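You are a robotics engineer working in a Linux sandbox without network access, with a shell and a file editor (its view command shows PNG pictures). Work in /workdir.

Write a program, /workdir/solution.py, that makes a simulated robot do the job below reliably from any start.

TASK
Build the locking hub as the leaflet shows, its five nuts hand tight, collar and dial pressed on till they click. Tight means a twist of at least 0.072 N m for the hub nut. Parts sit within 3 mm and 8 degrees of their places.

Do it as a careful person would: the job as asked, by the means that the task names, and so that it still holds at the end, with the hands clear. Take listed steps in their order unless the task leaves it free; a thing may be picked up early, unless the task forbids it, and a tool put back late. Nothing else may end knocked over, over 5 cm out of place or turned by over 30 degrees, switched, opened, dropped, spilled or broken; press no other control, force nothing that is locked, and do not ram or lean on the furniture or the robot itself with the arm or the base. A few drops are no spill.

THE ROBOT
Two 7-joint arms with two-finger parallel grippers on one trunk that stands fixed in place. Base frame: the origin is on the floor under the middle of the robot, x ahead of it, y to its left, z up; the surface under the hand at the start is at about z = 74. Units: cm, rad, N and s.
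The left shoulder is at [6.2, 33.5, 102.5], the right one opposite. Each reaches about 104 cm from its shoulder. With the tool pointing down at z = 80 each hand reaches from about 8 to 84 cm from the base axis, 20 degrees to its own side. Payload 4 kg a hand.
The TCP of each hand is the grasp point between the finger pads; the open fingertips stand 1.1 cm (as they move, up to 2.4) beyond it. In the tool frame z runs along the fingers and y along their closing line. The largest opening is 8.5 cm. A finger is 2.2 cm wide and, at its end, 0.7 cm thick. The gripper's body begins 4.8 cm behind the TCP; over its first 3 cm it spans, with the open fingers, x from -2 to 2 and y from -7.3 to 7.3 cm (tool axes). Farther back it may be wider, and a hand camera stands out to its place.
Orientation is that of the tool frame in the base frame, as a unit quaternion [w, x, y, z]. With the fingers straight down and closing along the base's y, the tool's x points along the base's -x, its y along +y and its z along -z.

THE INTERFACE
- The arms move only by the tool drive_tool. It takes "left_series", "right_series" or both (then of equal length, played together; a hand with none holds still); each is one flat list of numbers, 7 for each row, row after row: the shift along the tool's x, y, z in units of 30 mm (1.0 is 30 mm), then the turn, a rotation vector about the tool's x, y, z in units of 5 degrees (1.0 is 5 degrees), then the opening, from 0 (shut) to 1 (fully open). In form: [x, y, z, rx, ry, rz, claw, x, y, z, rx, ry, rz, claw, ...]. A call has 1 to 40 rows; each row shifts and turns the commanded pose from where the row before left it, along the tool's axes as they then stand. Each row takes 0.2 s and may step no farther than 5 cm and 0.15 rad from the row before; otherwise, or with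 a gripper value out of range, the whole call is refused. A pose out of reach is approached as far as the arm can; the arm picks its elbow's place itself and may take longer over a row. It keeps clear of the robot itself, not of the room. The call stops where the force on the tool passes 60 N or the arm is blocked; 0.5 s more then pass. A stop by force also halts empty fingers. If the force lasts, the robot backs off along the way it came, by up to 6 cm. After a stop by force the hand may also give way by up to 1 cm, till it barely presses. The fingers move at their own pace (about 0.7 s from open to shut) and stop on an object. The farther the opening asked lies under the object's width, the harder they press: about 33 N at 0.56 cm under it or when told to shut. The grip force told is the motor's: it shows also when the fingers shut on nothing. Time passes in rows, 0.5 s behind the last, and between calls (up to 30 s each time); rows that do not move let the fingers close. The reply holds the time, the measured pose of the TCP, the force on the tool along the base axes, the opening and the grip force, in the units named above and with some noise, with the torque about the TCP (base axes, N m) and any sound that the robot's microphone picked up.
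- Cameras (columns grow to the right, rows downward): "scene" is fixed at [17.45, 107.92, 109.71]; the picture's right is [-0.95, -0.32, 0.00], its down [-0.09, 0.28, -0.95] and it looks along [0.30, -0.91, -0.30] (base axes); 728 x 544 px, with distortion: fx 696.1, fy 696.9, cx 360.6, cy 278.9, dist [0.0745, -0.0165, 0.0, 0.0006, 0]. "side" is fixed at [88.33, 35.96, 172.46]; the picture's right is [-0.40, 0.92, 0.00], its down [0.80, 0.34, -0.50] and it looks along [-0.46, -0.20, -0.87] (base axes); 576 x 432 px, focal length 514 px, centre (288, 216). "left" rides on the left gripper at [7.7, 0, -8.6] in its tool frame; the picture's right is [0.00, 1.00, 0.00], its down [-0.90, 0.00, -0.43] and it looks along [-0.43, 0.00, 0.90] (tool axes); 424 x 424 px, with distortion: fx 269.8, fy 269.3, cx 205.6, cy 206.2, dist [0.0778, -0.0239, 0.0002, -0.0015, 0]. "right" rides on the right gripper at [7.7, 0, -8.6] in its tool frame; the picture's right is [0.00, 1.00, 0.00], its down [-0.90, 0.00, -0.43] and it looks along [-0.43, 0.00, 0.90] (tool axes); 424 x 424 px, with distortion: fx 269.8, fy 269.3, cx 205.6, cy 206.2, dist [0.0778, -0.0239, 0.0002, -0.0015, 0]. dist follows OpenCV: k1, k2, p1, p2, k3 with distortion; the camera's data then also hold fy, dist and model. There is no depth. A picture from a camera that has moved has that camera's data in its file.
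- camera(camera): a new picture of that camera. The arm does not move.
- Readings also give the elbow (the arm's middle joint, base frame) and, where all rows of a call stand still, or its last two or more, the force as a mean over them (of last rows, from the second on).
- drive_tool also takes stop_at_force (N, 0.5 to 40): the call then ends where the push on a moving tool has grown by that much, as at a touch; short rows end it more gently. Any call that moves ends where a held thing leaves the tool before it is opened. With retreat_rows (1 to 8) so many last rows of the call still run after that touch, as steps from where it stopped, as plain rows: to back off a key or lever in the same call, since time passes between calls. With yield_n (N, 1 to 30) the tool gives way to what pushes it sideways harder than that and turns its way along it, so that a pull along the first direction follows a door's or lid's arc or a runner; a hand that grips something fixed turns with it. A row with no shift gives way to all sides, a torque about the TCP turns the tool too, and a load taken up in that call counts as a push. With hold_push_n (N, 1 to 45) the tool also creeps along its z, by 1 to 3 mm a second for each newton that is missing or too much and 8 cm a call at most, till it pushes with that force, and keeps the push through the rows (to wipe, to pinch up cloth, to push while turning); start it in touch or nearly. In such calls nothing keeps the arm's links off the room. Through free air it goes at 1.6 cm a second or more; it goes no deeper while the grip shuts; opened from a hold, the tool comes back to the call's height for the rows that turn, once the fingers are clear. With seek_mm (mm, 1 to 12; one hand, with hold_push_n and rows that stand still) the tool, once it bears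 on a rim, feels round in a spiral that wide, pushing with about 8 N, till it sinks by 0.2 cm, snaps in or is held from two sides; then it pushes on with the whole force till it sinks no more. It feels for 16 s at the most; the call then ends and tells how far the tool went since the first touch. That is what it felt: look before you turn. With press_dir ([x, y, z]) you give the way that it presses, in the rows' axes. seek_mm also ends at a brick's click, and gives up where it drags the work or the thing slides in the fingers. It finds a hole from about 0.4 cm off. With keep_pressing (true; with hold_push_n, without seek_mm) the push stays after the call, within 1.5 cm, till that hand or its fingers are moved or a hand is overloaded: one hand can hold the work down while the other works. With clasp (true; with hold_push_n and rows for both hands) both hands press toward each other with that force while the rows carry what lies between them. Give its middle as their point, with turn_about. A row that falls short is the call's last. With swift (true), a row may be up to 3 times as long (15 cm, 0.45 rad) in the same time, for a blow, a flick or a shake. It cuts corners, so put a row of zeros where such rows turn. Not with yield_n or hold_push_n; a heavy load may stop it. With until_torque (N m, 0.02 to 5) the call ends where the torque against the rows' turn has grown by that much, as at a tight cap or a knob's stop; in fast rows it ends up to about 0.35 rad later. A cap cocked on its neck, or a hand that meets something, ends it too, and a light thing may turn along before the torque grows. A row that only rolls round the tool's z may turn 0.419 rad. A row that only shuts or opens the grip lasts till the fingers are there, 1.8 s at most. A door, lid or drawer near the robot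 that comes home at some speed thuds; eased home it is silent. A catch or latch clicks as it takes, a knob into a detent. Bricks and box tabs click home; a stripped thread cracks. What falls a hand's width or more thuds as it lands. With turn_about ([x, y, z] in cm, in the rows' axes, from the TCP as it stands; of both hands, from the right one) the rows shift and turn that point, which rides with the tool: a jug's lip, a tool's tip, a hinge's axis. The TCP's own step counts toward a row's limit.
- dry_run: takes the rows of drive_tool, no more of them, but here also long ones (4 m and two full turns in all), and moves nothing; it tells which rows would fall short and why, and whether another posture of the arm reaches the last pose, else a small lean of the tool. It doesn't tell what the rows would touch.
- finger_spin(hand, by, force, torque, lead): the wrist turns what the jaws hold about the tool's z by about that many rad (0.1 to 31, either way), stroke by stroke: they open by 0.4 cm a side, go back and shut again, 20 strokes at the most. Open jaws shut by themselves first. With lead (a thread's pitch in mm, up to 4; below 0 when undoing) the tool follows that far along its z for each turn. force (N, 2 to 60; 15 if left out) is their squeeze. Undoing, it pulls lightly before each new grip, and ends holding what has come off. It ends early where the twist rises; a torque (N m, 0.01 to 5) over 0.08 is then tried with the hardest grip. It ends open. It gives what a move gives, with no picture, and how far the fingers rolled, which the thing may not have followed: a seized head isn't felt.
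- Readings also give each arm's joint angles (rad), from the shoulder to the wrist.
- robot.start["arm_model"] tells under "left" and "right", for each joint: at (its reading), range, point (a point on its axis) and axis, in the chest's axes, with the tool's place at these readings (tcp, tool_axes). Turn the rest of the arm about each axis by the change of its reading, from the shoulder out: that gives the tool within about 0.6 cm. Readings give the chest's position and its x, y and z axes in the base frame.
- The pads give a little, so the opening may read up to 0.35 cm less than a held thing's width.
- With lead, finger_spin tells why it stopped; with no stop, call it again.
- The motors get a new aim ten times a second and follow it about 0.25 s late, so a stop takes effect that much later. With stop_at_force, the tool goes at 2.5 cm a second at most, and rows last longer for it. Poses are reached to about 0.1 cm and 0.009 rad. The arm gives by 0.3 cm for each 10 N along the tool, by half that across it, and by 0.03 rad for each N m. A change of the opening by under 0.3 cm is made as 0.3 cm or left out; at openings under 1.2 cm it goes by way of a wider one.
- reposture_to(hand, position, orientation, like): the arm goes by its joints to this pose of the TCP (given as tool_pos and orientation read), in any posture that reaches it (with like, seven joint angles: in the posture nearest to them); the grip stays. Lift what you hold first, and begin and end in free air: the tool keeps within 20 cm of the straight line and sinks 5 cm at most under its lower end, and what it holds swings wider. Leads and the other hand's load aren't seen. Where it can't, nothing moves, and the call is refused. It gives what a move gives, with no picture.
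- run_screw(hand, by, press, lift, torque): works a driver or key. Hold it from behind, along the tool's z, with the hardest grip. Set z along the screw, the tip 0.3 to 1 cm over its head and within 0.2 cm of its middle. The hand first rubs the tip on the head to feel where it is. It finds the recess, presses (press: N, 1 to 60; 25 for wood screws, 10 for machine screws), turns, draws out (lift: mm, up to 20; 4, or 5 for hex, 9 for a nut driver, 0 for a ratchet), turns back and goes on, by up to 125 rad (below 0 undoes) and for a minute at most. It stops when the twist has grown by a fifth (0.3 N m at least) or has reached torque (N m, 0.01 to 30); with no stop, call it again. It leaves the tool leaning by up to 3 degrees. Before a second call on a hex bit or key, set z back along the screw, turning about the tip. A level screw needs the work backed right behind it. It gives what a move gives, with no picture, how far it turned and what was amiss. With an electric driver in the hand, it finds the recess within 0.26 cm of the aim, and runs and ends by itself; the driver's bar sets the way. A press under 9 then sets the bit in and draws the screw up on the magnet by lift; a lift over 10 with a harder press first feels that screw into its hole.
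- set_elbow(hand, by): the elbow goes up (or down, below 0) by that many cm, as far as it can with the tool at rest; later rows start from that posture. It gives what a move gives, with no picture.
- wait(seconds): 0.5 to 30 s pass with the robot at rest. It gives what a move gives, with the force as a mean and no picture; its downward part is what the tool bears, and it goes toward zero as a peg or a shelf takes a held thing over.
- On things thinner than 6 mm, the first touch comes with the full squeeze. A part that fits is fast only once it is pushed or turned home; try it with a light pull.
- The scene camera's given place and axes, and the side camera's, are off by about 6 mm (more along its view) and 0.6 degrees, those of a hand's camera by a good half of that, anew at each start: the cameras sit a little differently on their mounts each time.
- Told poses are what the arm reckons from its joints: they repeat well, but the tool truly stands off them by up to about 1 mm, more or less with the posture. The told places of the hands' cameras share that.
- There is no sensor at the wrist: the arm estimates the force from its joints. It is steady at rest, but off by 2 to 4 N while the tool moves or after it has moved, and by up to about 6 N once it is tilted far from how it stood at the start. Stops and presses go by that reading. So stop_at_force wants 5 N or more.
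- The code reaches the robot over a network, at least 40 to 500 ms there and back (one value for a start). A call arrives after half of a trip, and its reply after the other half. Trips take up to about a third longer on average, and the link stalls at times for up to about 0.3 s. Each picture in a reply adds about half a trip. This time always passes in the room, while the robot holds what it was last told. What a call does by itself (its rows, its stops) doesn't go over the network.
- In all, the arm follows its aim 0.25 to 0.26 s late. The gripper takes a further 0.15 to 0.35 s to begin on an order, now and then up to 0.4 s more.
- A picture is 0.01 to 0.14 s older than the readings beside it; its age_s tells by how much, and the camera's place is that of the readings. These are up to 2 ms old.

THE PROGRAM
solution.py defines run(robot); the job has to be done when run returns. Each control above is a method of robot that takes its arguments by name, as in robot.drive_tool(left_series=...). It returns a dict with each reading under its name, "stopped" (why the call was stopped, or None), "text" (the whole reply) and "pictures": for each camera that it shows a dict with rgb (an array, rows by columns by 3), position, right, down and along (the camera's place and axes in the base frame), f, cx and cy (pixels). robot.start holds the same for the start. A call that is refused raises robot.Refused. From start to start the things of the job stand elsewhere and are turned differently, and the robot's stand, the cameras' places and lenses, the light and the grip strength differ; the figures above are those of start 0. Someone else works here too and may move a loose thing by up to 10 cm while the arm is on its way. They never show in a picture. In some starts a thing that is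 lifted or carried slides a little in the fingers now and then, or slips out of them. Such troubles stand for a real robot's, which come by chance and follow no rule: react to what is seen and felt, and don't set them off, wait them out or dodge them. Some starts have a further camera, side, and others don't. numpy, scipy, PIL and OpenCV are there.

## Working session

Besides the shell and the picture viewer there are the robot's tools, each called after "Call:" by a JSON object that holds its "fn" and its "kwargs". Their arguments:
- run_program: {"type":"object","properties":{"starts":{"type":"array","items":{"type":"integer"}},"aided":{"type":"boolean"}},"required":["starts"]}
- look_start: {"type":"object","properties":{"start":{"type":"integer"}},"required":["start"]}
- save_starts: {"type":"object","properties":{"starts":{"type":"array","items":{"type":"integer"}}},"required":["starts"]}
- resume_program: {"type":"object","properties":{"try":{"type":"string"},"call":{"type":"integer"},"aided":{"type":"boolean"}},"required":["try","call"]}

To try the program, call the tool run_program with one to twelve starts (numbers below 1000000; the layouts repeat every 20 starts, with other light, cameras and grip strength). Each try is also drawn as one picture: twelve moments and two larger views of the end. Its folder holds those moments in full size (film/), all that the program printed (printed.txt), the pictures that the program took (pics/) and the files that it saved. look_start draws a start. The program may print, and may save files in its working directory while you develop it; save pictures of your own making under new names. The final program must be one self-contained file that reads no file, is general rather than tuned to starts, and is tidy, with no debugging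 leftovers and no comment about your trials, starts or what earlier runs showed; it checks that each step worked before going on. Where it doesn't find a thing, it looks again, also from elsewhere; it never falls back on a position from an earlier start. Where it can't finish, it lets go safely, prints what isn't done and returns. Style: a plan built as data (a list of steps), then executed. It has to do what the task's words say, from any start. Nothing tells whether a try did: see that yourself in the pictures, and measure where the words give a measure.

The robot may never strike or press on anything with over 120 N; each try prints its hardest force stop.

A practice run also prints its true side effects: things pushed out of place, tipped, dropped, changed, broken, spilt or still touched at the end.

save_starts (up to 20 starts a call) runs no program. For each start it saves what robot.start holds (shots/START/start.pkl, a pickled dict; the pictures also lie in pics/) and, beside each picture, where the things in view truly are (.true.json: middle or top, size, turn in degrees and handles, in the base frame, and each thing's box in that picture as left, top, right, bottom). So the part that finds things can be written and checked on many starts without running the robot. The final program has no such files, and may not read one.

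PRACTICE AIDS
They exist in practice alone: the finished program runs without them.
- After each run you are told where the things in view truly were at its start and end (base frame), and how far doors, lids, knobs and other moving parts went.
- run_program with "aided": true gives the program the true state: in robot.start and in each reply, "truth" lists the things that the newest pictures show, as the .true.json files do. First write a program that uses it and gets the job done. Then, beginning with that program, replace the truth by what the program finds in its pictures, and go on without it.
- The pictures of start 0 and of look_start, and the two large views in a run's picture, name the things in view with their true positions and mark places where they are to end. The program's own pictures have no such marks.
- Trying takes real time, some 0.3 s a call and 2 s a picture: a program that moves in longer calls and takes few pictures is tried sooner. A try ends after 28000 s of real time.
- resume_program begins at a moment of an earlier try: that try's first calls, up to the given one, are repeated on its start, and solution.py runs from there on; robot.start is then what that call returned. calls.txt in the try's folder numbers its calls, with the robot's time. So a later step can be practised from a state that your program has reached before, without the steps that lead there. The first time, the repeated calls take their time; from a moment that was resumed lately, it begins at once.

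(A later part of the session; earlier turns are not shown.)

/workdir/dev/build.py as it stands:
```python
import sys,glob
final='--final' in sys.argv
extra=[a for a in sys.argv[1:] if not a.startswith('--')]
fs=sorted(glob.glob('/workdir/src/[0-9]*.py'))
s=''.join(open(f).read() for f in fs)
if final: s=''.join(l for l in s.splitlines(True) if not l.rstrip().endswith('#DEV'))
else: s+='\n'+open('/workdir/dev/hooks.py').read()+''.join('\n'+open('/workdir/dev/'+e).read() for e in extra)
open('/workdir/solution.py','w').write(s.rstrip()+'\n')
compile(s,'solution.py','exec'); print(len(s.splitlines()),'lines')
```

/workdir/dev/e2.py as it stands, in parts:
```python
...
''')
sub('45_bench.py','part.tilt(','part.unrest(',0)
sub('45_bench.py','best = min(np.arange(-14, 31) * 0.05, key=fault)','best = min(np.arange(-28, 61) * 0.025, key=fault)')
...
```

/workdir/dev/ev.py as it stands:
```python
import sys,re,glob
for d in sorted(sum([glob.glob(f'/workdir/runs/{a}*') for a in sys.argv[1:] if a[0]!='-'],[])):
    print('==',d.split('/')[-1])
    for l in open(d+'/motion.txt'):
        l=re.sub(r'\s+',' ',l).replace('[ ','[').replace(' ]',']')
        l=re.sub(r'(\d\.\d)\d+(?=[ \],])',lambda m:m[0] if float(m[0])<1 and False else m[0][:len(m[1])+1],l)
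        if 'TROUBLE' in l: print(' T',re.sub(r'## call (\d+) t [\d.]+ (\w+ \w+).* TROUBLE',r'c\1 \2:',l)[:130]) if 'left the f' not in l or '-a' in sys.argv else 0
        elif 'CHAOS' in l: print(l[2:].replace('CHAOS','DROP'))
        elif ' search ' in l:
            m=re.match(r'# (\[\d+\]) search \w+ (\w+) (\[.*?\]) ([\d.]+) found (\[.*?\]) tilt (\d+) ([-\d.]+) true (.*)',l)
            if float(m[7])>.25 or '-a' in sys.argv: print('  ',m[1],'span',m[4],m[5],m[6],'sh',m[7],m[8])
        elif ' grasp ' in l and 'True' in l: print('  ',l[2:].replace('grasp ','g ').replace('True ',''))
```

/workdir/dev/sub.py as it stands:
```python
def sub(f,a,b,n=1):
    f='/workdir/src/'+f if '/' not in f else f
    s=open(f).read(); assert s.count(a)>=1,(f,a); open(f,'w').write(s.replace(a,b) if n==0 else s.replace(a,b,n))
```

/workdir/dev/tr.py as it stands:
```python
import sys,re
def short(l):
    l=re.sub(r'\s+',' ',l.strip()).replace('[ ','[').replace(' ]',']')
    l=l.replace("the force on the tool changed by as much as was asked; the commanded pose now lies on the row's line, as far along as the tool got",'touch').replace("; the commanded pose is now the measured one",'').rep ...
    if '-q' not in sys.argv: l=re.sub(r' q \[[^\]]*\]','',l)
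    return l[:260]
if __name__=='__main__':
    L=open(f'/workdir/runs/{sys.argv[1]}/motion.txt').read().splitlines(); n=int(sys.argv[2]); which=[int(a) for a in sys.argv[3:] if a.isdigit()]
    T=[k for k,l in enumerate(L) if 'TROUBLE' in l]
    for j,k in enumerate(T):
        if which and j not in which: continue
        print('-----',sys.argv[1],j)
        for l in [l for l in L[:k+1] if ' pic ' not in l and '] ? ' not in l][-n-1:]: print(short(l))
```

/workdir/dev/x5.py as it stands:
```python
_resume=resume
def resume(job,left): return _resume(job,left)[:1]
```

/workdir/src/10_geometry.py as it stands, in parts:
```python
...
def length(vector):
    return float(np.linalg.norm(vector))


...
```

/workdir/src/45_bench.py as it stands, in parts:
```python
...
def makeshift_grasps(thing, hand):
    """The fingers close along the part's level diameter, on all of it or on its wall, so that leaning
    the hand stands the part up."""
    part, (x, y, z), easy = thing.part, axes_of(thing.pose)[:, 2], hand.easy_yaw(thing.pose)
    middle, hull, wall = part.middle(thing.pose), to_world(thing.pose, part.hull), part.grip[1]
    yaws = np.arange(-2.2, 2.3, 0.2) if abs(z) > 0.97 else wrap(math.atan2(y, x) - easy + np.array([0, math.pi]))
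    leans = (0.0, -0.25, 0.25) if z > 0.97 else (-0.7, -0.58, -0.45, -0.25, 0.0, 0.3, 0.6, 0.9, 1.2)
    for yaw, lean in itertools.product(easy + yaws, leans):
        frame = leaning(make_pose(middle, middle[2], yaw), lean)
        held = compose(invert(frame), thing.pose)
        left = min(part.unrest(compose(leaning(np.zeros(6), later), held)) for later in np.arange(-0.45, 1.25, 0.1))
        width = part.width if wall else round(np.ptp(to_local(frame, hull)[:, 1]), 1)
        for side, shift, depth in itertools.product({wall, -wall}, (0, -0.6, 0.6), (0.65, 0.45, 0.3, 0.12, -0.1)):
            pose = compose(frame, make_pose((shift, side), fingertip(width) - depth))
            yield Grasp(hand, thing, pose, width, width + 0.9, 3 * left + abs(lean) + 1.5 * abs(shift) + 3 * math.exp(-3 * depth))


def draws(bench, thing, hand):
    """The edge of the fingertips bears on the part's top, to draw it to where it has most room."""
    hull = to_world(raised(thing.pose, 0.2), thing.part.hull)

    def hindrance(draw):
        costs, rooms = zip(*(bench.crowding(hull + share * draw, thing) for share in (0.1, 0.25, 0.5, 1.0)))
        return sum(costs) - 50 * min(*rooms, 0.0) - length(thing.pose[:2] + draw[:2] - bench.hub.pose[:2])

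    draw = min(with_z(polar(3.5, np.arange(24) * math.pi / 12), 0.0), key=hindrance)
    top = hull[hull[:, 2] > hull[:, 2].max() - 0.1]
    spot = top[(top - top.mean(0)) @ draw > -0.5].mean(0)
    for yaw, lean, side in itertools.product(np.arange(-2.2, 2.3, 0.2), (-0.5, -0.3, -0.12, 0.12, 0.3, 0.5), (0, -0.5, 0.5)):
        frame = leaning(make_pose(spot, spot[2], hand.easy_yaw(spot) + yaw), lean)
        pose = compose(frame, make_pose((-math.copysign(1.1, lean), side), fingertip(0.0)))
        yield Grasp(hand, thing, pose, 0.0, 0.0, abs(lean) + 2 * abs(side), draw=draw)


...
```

```bash
cd /workdir && python dev/ev.py 024 -a | cut -c1-170; python - <<'EOF'
import sys; sys.path.insert(0,'/workdir/dev')
from tr import short
L=open('/workdir/runs/024_start96/motion.txt').read().splitlines()
for l in [l for l in L if ' pic ' not in l][:60]: print(short(l)[:200])
EOF
```

```text
== 024_start96
   [0] g left [59.92 13.27 79.60 -0.29 0.40 3.78] 1.5 0.0 [3.5 0. 0.] 
   [5] span 4.84 [58.87 13.52 76.49] 0 sh 0.64 ([58.9, 13.6, 76.3], 0) 
   [6] g left [60.27 13.41 78.80 0.04 0.24 2.98] 5.2 1.7 
 T c562 spacer onto: the fingers shut to 0.0 cm, which does not fit the stud spacer 
   [14] span 3.87 [77.71 28.82 74.25] 0 sh 0.0 ([58.9, 13.6, 76.3], 0) 
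   [18] span 13.0 [58.86 13.59 76.49] 0 sh 0.61 ([58.9, 13.6, 76.3], 0) 
   [22] span 2.0 [58.89 13.54 76.49] 0 sh 0.67 ([58.9, 13.6, 76.3], 0) 
   [23] g left [59.89 13.34 79.60 -0.35 0.35 0.78] 1.5 0.0 [3.5 0. 0.] 
   [28] span 4.84 [60.40 13.75 75.60] 54 sh 0.47 ([60.5, 13.8, 75.6], 55) 
   [28] g left [60.63 13.52 79.24 -0.35 0.35 0.79] 1.5 0.0 [3.38 0.90 0.] 
   [32] span 4.84 [61.47 13.69 74.77] 34 sh 0.54 ([61.5, 13.7, 74.7], 38) 
   [32] g left [62.62 13.72 76.88 -0.00 0.25 3.17] 3.24 1.7 
   [36] span 2.92 [62.12 27.97 74.25] 0 sh 0.62 ([62.2, 28.1, 74.2], 0) 
## call 530 t 0.0 spacer onto stud 2
c531 t1133.9 l pose [67.75 10.55 83.82 -0.416 0.072 1.409] err [6.459 -4.155 -1.588 -0.063 -0.282 0.626] gap 0.0 F [2.1, 0.5, 0.9] 30.9 {} |
c532 t1136.9 l pose [61.32 14.64 85.44 -0.353 0.352 0.783] err [0.029 -0.065 0.032 -0.001 -0.002 0.] gap 0.0 F [1.5, 0.9, -1.2] 31.0 {} |
# [0] seen stud spacer [58.978 13.555 76.242 0. 0. -0.] [0.053 0.011] 0.94
# [0] grasp left [59.929 13.276 79.603 -0.299 0.401 3.783] 1.5 True 0.0 [3.5 0. 0.]
c534 t1159.2 l pose [64.19 23.75 82.36 0.017 0.275 3.093] err [3.479 9.89 -4.46 0.316 -0.126 -0.69] gap 0.0 F [1.3, 1.7, 1.3] 30.8 {} |
c535 t1162.2 l pose [60.71 13.86 86.93 -0.303 0.404 3.784] err [-0.001 0. 0.11 -0.003 0.003 0.001] gap 0.0 F [0.4, 1.8, 0.3] 30.6 {} |
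c536 t1165.0 l pose [60.71 13.87 81.27 -0.304 0.401 3.786] err [-0.001 0.01 -0.12 -0.005 0.001 0.003] gap 0.0 F [1.2, -0.4, 2.2] 30.7 {'stop_at_force': 8} |
c537 t1166.2 l pose [60.14 13.33 80. -0.292 0.404 3.777] err [0.043 -0.071 0.014 0.007 0.003 -0.006] gap 0.0 F [1.6, 1.8, 2.0] 30.6 {'stop_at_force': 8} |
# [1] seen stud spacer [59.054 13.583 76.233 0. 0. -0.] [0.076 0.028] 0.719
c539 t1167.4 l pose [59.98 13.41 79.61 -0.296 0.4 3.788] err [-0.026 0.107 0.007 0.003 -0.001 0.005] gap 0.0 F [1.4, 0.9, 1.7] 30.8 {'stop_at_force': 8} |
c540 t1170.0 l pose [60.1 13.37 79.2 -0.297 0.397 3.786] err [0.12 -0.04 0.59 -0.001 -0.002 -0.002] gap 0.0 F [0.3, 1.4, 3.8] 30.9 {'stop_at_force': 6} | stopped in row 10 (left hand): touch
c541 t1171.0 l pose [60.03 13.41 79.18 -0.298 0.394 3.788] err [-0.07 0.04 0.1 -0.001 -0.003 0.001] gap 0.0 F [1.3, 1.4, 4.5] 30.6 {} |
c542 t1174.0 l pose [63.56 13.39 78.96 -0.297 0.397 3.786] err [0.03 -0.02 -0.22 0.001 0.003 -0.001] gap 0.0 F [-0.1, 0.1, 0.5] 30.7 {'stop_at_force': 15} |
c543 t1174.9 l pose [63.57 13.37 80.55 -0.298 0.394 3.788] err [0.01 -0.02 0.09 -0.001 -0.003 0.001] gap 0.0 F [-0.4, -0.1, -1.4] 30.5 {} |
c544 t1176.3 l pose [63.53 13.37 81.2 -0.297 0.397 3.786] err [-0.04 0. -0.068 0.001 0.003 -0.001] gap 8.51 F [0.2, 0.1, -1.8] 0.2 {} |
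c545 t1184.9 l pose [62.94 13.97 86.73 0.02 -0.028 0.776] err [1.608 1.171 -0.382 0.02 -0.028 0.205] gap 8.51 F [1.1, 2.2, -0.8] 0.0 {} |
c546 t1186.0 l pose [61.37 12.86 87.18 -0.004 0.001 0.568] err [0.038 0.061 0.068 -0.004 0.001 -0.003] gap 8.51 F [-0.2, 0.7, 0.0] 0.0 {} |
c548 t1189.2 l pose [63.11 12.18 87.23 0.001 0.002 1.977] err [-0.009 -0.066 -0.096 0.001 0.002 0.006] gap 8.51 F [-1.8, 1.8, -0.6] 0.2 {} |
c550 t1192.4 l pose [63.98 13.89 87.2 0.002 -0.002 3.364] err [0.012 -0.023 0.088 0.002 -0.002 -0.006] gap 8.51 F [-0.2, 0.0, -0.6] 0.0 {} |
c552 t1195.6 l pose [62.44 15.03 87.03 0. -0.006 4.779] err [-0.03 -0.003 -0.082 0. -0.006 0.008] gap 8.51 F [-0.2, 1.7, -0.8] 0.0 {} |
# [5] search stud spacer [62.554 13.583 76.24] 4.84 found [58.873 13.52 76.49] tilt 0 0.649 true ([58.9, 13.6, 76.3], 0)
c554 t1225.9 l pose [61.22 14.77 83.2 -0.371 0.337 3.977] err [0.048 -0.02 0.025 0.001 0.004 -0.005] gap 0.0 F [-0.2, -0.6, 1.0] 31.7 {} |
# [6] seen stud spacer [59.084 13.606 76.241 0. 0. -0.] [0.211 0.086] 0.609
# [6] grasp left [60.279 13.414 78.806 0.04 0.247 2.982] 5.2 True 1.7
c556 t1237.0 l pose [61.2 14.84 86.65 -0.376 0.339 3.977] err [-0.02 0.07 0. -0.005 0.002 0.] gap 2.59 F [0.4, 0.2, -1.2] 0.0 {} |
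c557 t1240.0 l pose [60.86 13.31 87.68 0.046 0.246 2.982] err [0.007 -0.011 0.021 0.006 -0.001 0.] gap 2.59 F [-1.1, 2.6, 0.4] 0.0 {} |
c558 t1243.2 l pose [60.83 13.33 81.03 0.045 0.25 2.978] err [-0.023 0.009 -0.052 0.005 0.003 -0.004] gap 2.59 F [-0.8, 0.5, 1.1] 0.0 {'stop_at_force': 8} |
c559 t1244.5 l pose [60.47 13.38 79.58 0.031 0.243 2.986] err [0.008 -0.004 0.048 -0.009 -0.004 0.005] gap 2.59 F [0.3, 1.1, 0.2] 0.0 {'stop_at_force': 8} |
# [7] seen stud spacer [59.003 13.477 76.244 0. 0. -0.] [-0.081 -0.129] 0.79
c561 t1245.9 l pose [60.2 13.31 78.84 0.044 0.248 2.978] err [0.002 0.025 0.034 0.005 0.001 -0.004] gap 2.59 F [0.1, 0.8, 0.4] 0.0 {'stop_at_force': 8} |
c562 t1247.1 l pose [60.21 13.27 78.9 0.044 0.248 2.98] err [0.012 -0.015 0.094 0.004 0.001 -0.002] gap 0.0 F [0.0, 0.6, 1.5] 30.9 {} |
## call 562 t 1247.1 spacer onto stud 2 TROUBLE the fingers shut to 0.0 cm, which does not fit the stud spacer
c563 t1248.3 l pose [60.23 13.29 78.77 0.044 0.248 2.98] err [0.032 0.005 -0.036 0.004 0.001 -0.002] gap 2.4 F [0.2, 0.7, 0.3] 0.1 {} |
c564 t1249.3 l pose [60.69 13.23 80.59 0.044 0.246 2.98] err [0.015 0.019 0.063 -0. -0.002 0.] gap 2.4 F [-1.7, 1.1, -2.4] 0.0 {} |
c565 t1251.1 l pose [60.67 13.28 91.99 0.044 0.246 2.98] err [-0.005 0.069 11.463 -0. -0.002 0.] gap 2.4 F [-1.0, 0.5, -2.0] 0.2 {} |
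c566 t1255.8 l pose [46.12 53.92 107.85 -0.002 0.001 2.023] err [0.12 -0.08 -0.15 -0.002 0.001 0.005] gap 2.4 F [0.0, 0.6, 0.2] 0.2 {} |
c567 t1258.9 r pose [48.16 -41.59 106.01 -0.006 0.001 -3.336] err [0.003 -0.04 0.01 -0.006 0.001 -0.005] gap 8.51 F [0.5, -1.5, 0.2] 0.0 {} |
c569 t1260.8 r pose [64.12 -37.36 106.08 0.008 0.004 -3.208] err [-0.037 0.19 0.08 0.008 0.004 0.004] gap 8.51 F [-1.1, -0.7, 1.5] 0.3 {} |
c571 t1266.8 r pose [54.08 -3.62 105.88 0.001 -0.008 -0.283] err [-0.077 -0.07 -0.12 0.001 -0.008 0.] gap 8.51 F [1.0, -0.6, 1.6] 0.1 {} |
c573 t1271.1 r pose [45.97 -54.05 108.19 0.002 0.004 -2.023] err [-0.03 -0.05 0.19 0.002 0.004 -0.005] gap 8.51 F [-0.6, -1.7, 0.9] 0.2 {} |
c574 t1273.7 l pose [48.04 34.41 106.03 0.006 0.004 3.158] err [-0.117 -0.04 0.03 0.006 0.004 -0.007] gap 8.51 F [0.1, 1.7, 0.9] 0.2 {} |
c576 t1276.5 l pose [64.1 30.63 106.17 -0.008 -0.006 3.092] err [-0.057 0.18 0.17 -0.008 -0.006 0.003] gap 8.51 F [0.7, 0.9, -0.2] 0.1 {} |
c578 t1283.4 l pose [32.25 -3.62 105.9 0.004 0.002 -0.116] err [0.093 -0.07 -0.1 0.004 0.002 0.002] gap 8.51 F [0.7, 0.7, 1.0] 0.0 {} |
# [13] rack [1. 0.892 0.938 0.889]
# [13] ? hub dial [47.75 -17.] 0.95 [47.848 -16.998 73.994 0. 0. 0.841] 0.928
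# [13] ? hub nut [40.75 -21.25] 0.965 [40.767 -21.363 73.997 0. 0. -0.043] 0.92
# [13] ? hub nut [41. -33.25] 0.958 [40.996 -33.217 73.999 0. 0. 0.279] 0.823
# [13] ? hub nut [50.75 -3.25] 0.952 [50.737 -3.359 74. 0. 0. 0.191] 0.944
# [13] ? hub nut [37. 27.25] 0.938 [36.729 27.308 74.001 0. 0. 0.367] 0.912
# [13] ? hub nut [31.75 21.] 0.913 [31.873 20.974 74.001 0. 0. 0.267] 0.747
# [13] ? hub nut [77. 29.] 0.722 [77.15 29.308 74. 0. 0. 0.455] 0.516
# [13] ? hub nut [28.5 54.5] 0.516 [29.055 54.395 73.999 0. 0. 0.354] 0.252
# [13] ? hub nut [78.75 29.] 0.479 [78.684 29.036 73.999 0. 0. 0.08] 0.458
# [13] strays (([77.7, 29.], dtype=float32), 80)
c580 t1291.1 l pose [76.79 28.04 90.34 -0.007 0.001 0.78] err [-0.075 -0.114 -0.154 -0.007 0.001 -0.001] gap 8.51 F [-1.4, 1.2, 0.6] 0.1 {} |
# [14] search stud spacer [77.691 28.972 74.] 3.875 found [77.718 28.825 74.25] tilt 0 0.0 true ([58.9, 13.6, 76.3], 0)
c582 t1294.8 l pose [48.85 9.45 96.36 0.001 -0.004 0.397] err [-0.029 -0.054 -0.04 0.001 -0.004 0.006] gap 8.51 F [0.7, 1.3, -0.4] 0.1 {} |
c584 t1298.0 l pose [53.43 7.12 96.29 0.002 0.006 1.793] err [0.093 -0.065 -0.11 0.002 0.006 0.002] gap 8.51 F [-0.8, 1.9, 0.0] 0.0 {} |
c586 t1301.4 l pose [56.34 11.21 96.41 -0.002 -0. 3.186] err [-0.04 0.026 0.01 -0.002 -0. -0.005] gap 8.51 F [-0.8, 0.6, -0.3] 0.1 {} |
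```

```bash
cd /workdir/dev && python - <<'EOF'
from sub import sub
sub('45_bench.py','''    spot = top[(top - top.mean(0)) @ draw > -0.5].mean(0)
''','''    lead = top @ draw / length(draw)
    spot = top[lead > lead.max() - 1.8].mean(0)
''')
sub('45_bench.py','(0.65, 0.45, 0.3, 0.12, -0.1)','(0.65, 0.45, 0.3, 0.12)')
EOF
cd ..; echo /workdir/runs/023_start98/state0571.pkl > dev/resume.txt; python dev/build.py x5.py
```

```text
1712 lines
```

Call:
{"fn": "resume_program", "kwargs": {"try": "023_start98", "call": 578, "aided": true}}

```text
start 98: the program ran to its end; ended at 1446 s after 107 calls; force stops 0; side effects: none; picture: runs/025_start98/film.png
truly, at the start (base frame, cm): thrust washer middle [66.6, -12.0, 77.2], turned -89.0 degrees; drive gear middle [37.2, 0.1, 75.2], turned 171.0 degrees; clutch ring middle [39.7, 26.6, 74.7], turned -167.0 degrees; hub body middle [58.7, 32.7, 75.7], turned 26.0 degrees; hub cover middle [43.4, 49.3, 74.6], turned 117.0 degrees; stud spacer middle [60.4, -2.7, 77.2], turned -89.0 degrees; stud spacer middle [60.5, -7.7, 77.2], turned -89.0 degrees; stud spacer middle [60.6, -12.7, 77.2], turned -89.0 degrees; stud spacer middle [66.6, -1.4, 77.2], turned -89.0 degrees; stud spacer middle [66.7, -5.8, 77.2], turned -89.0 degrees; retaining collar middle [39.8, 36.4, 74.4], turned 99.0 degrees; hub nut middle [62.1, 10.2, 74.6], turned 179.0 degrees; hub nut middle [56.9, -22.8, 74.6], turned -93.0 degrees; hub nut middle [44.8, -5.6, 74.6], turned 130.0 degrees; hub nut middle [33.0, -7.3, 74.6], turned -25.0 degrees; hub nut middle [34.2, -24.3, 74.6], turned 44.0 degrees
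truly, at the end (base frame, cm): thrust washer middle [52.5, 11.0, 79.4], turned -119.0 degrees; drive gear middle [52.5, 11.0, 80.8], turned -12.0 degrees; clutch ring middle [52.5, 11.0, 81.3], turned -175.0 degrees; hub body middle [52.4, 11.0, 80.9], turned -18.0 degrees; hub cover middle [52.4, 11.0, 83.2], turned -90.0 degrees; stud spacer middle [60.4, -2.7, 77.2], turned -89.0 degrees; stud spacer middle [56.9, 11.1, 84.0], turned -103.0 degrees; stud spacer middle [60.6, -12.7, 77.2], turned -89.0 degrees; stud spacer middle [48.9, 13.6, 84.0], turned -106.0 degrees; stud spacer middle [53.8, 15.2, 84.0], turned -89.0 degrees; retaining collar middle [52.5, 11.0, 82.4], turned 80.0 degrees; hub nut middle [62.1, 10.2, 74.6], turned 179.0 degrees; hub nut middle [56.9, -22.8, 74.6], turned -93.0 degrees; hub nut middle [44.8, -5.6, 74.6], turned 130.0 degrees; hub nut middle [33.0, -7.3, 74.6], turned -25.0 degrees; hub nut middle [34.2, -24.3, 74.6], turned 44.0 degrees
spacer onto stud 3: the fingers met something beside the stud spacer
The hub is built.
```

```bash
cd /workdir && python dev/ev.py 025 -a | cut -c1-170
```

```text
== 025_start98
   [-1] g left [44.70 4.84 79.34 -0.07 0.09 0.71] 0.12 0.0 [-3.5 0. 0.] 
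   [3] span 4.84 [44.41 6.04 75.05] 0 sh 0.62 ([44.4, 6.1, 75.0], 0) 
   [4] g left [43.97 5.80 77.37 -0. 0. 0.52] 3.14 1.7 
 T c595 spacer onto: the fingers met something beside the stud spacer 
   [15] span 13.0 [44.39 6.11 75.05] 0 sh 0.55 ([44.4, 6.1, 75.0], 0) 
   [19] span 2.0 [44.42 6.05 75.05] 0 sh 0.63 ([44.4, 6.1, 75.0], 0) 
   [20] g left [43.97 5.80 77.37 -0. 0. 0.52] 3.14 1.7 
   [25] span 2.92 [35.97 5.92 74.25] 0 sh 0.62 ([36.0, 6.0, 74.2], 0) 
```

```bash
cd /workdir && python dev/tr.py 025_start98 9 0 | cut -c1-220; grep -A8 '^# \[20\] grasp' runs/025_start98/motion.txt | cut -c1-200
```

```text
----- 025_start98 0
# [3] search stud spacer [41.94 5.175 75.768] 4.84 found [44.413 6.043 75.05] tilt 0 0.62 true ([44.4, 6.1, 75.0], 0)
c589 t1257.5 l pose [43.91 5.75 81.73 0.007 0.004 0.516] err [0.018 0.004 -0.014 0.007 0.004 -0.003] gap 2.55 F [-0.4, 0.0, -0.8] 0.1 {} |
# [4] seen stud spacer [44.495 6.103 74.806 0. 0. 0.] [0.082 0.06] 0.536
# [4] grasp left [43.974 5.805 77.374 -0. 0. 0.521] 3.143 True 1.7
c591 t1265.5 l pose [43.9 5.82 81.03 0.001 -0.002 0.52] err [-0.074 0.015 0.009 0.001 -0.002 -0.001] gap 2.55 F [0.9, -0.4, -1.2] 0.1 {} |
c592 t1266.6 l pose [43.96 5.79 79.68 -0. 0. 0.528] err [-0.014 -0.015 -0.064 0. 0. 0.008] gap 2.55 F [-0.8, 0.7, -2.5] 0.1 {'stop_at_force': 8} |
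c593 t1267.8 l pose [43.99 5.8 78.11 -0.006 0.007 0.518] err [0.016 -0.005 -0.034 -0.006 0.007 -0.003] gap 2.55 F [-1.3, 0.7, -1.2] 0.0 {'stop_at_force': 8} |
# [5] seen stud spacer [44.461 6.112 74.818 0. 0. 0.] [-0.034 0.009] 0.61
c595 t1269.3 l pose [44.02 5.81 77.65 0.001 -0.002 0.52] err [0.079 -0.004 0.276 0.001 -0.002 -0.001] gap 2.55 F [-2.4, 0.8, -0.3] 0.0 {'stop_at_force': 8} | stopped in row 2 (left hand): touch
## call 595 t 1269.3 spacer onto stud 3 TROUBLE the fingers met something beside the stud spacer
# [20] grasp left [43.979  5.803 77.374 -0.     0.     0.521] 3.143 True 1.7 
c631 t1377.1 l pose [43.96   5.8   81.07  -0.002  0.001  0.526] err [-0.019 -0.003  0.066 -0.002  0.001  0.005] gap 2.64 F [-0.7, 1.7, -0.2] 0.1 q [0.52, 0.674, -0.148, 1.752, 0.134, 0.726, 1.878] {} 
c632 t1378.2 l pose [43.99   5.8   79.72  -0.001  0.004  0.518] err [ 0.011 -0.003 -0.024 -0.001  0.004 -0.003] gap 2.64 F [-0.3, 0.2, -0.6] 0.0 q [0.52, 0.698, -0.148, 1.758, 0.145, 0.696, 1.878] {'s
c633 t1379.5 l pose [44.02   5.8   78.14  -0.001  0.004  0.518] err [ 0.041 -0.003 -0.004 -0.001  0.004 -0.003] gap 2.64 F [-0.4, 0.9, -0.7] 0.0 q [0.522, 0.728, -0.143, 1.768, 0.152, 0.658, 1.873] {'
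c634   pic 21
# [21] seen stud spacer [44.5    6.107 74.815  0.     0.     0.   ] [0.001 0.006] 0.65
c635 t1380.6 l pose [44.     5.85  77.62   0.003 -0.005  0.526] err [ 0.02   0.041  0.246  0.003 -0.005  0.006] gap 2.64 F [-0.7, 1.0, 4.6] 0.1 q [0.534, 0.737, -0.133, 1.775, 0.159, 0.637, 1.854] {'s
c636 t1382.0 l pose [44.     5.85  77.43   0.002 -0.008  0.526] err [ 0.02   0.041  0.056  0.002 -0.008  0.006] gap 1.65 F [0.4, 0.5, 0.6] 38.4 q [0.536, 0.738, -0.131, 1.777, 0.159, 0.632, 1.852] {} 
c637 t1383.2 l pose [43.98   5.86  78.97   0.002 -0.008  0.526] err [-0.02  0.01  0.04  0.    0.    0.  ] gap 1.65 F [0.7, 1.0, -1.9] 37.7 q [0.529, 0.709, -0.141, 1.77, 0.157, 0.668, 1.855] {} | 
```

```bash
cd /workdir && rm dev/resume.txt; python dev/build.py
```

```text
1709 lines
```

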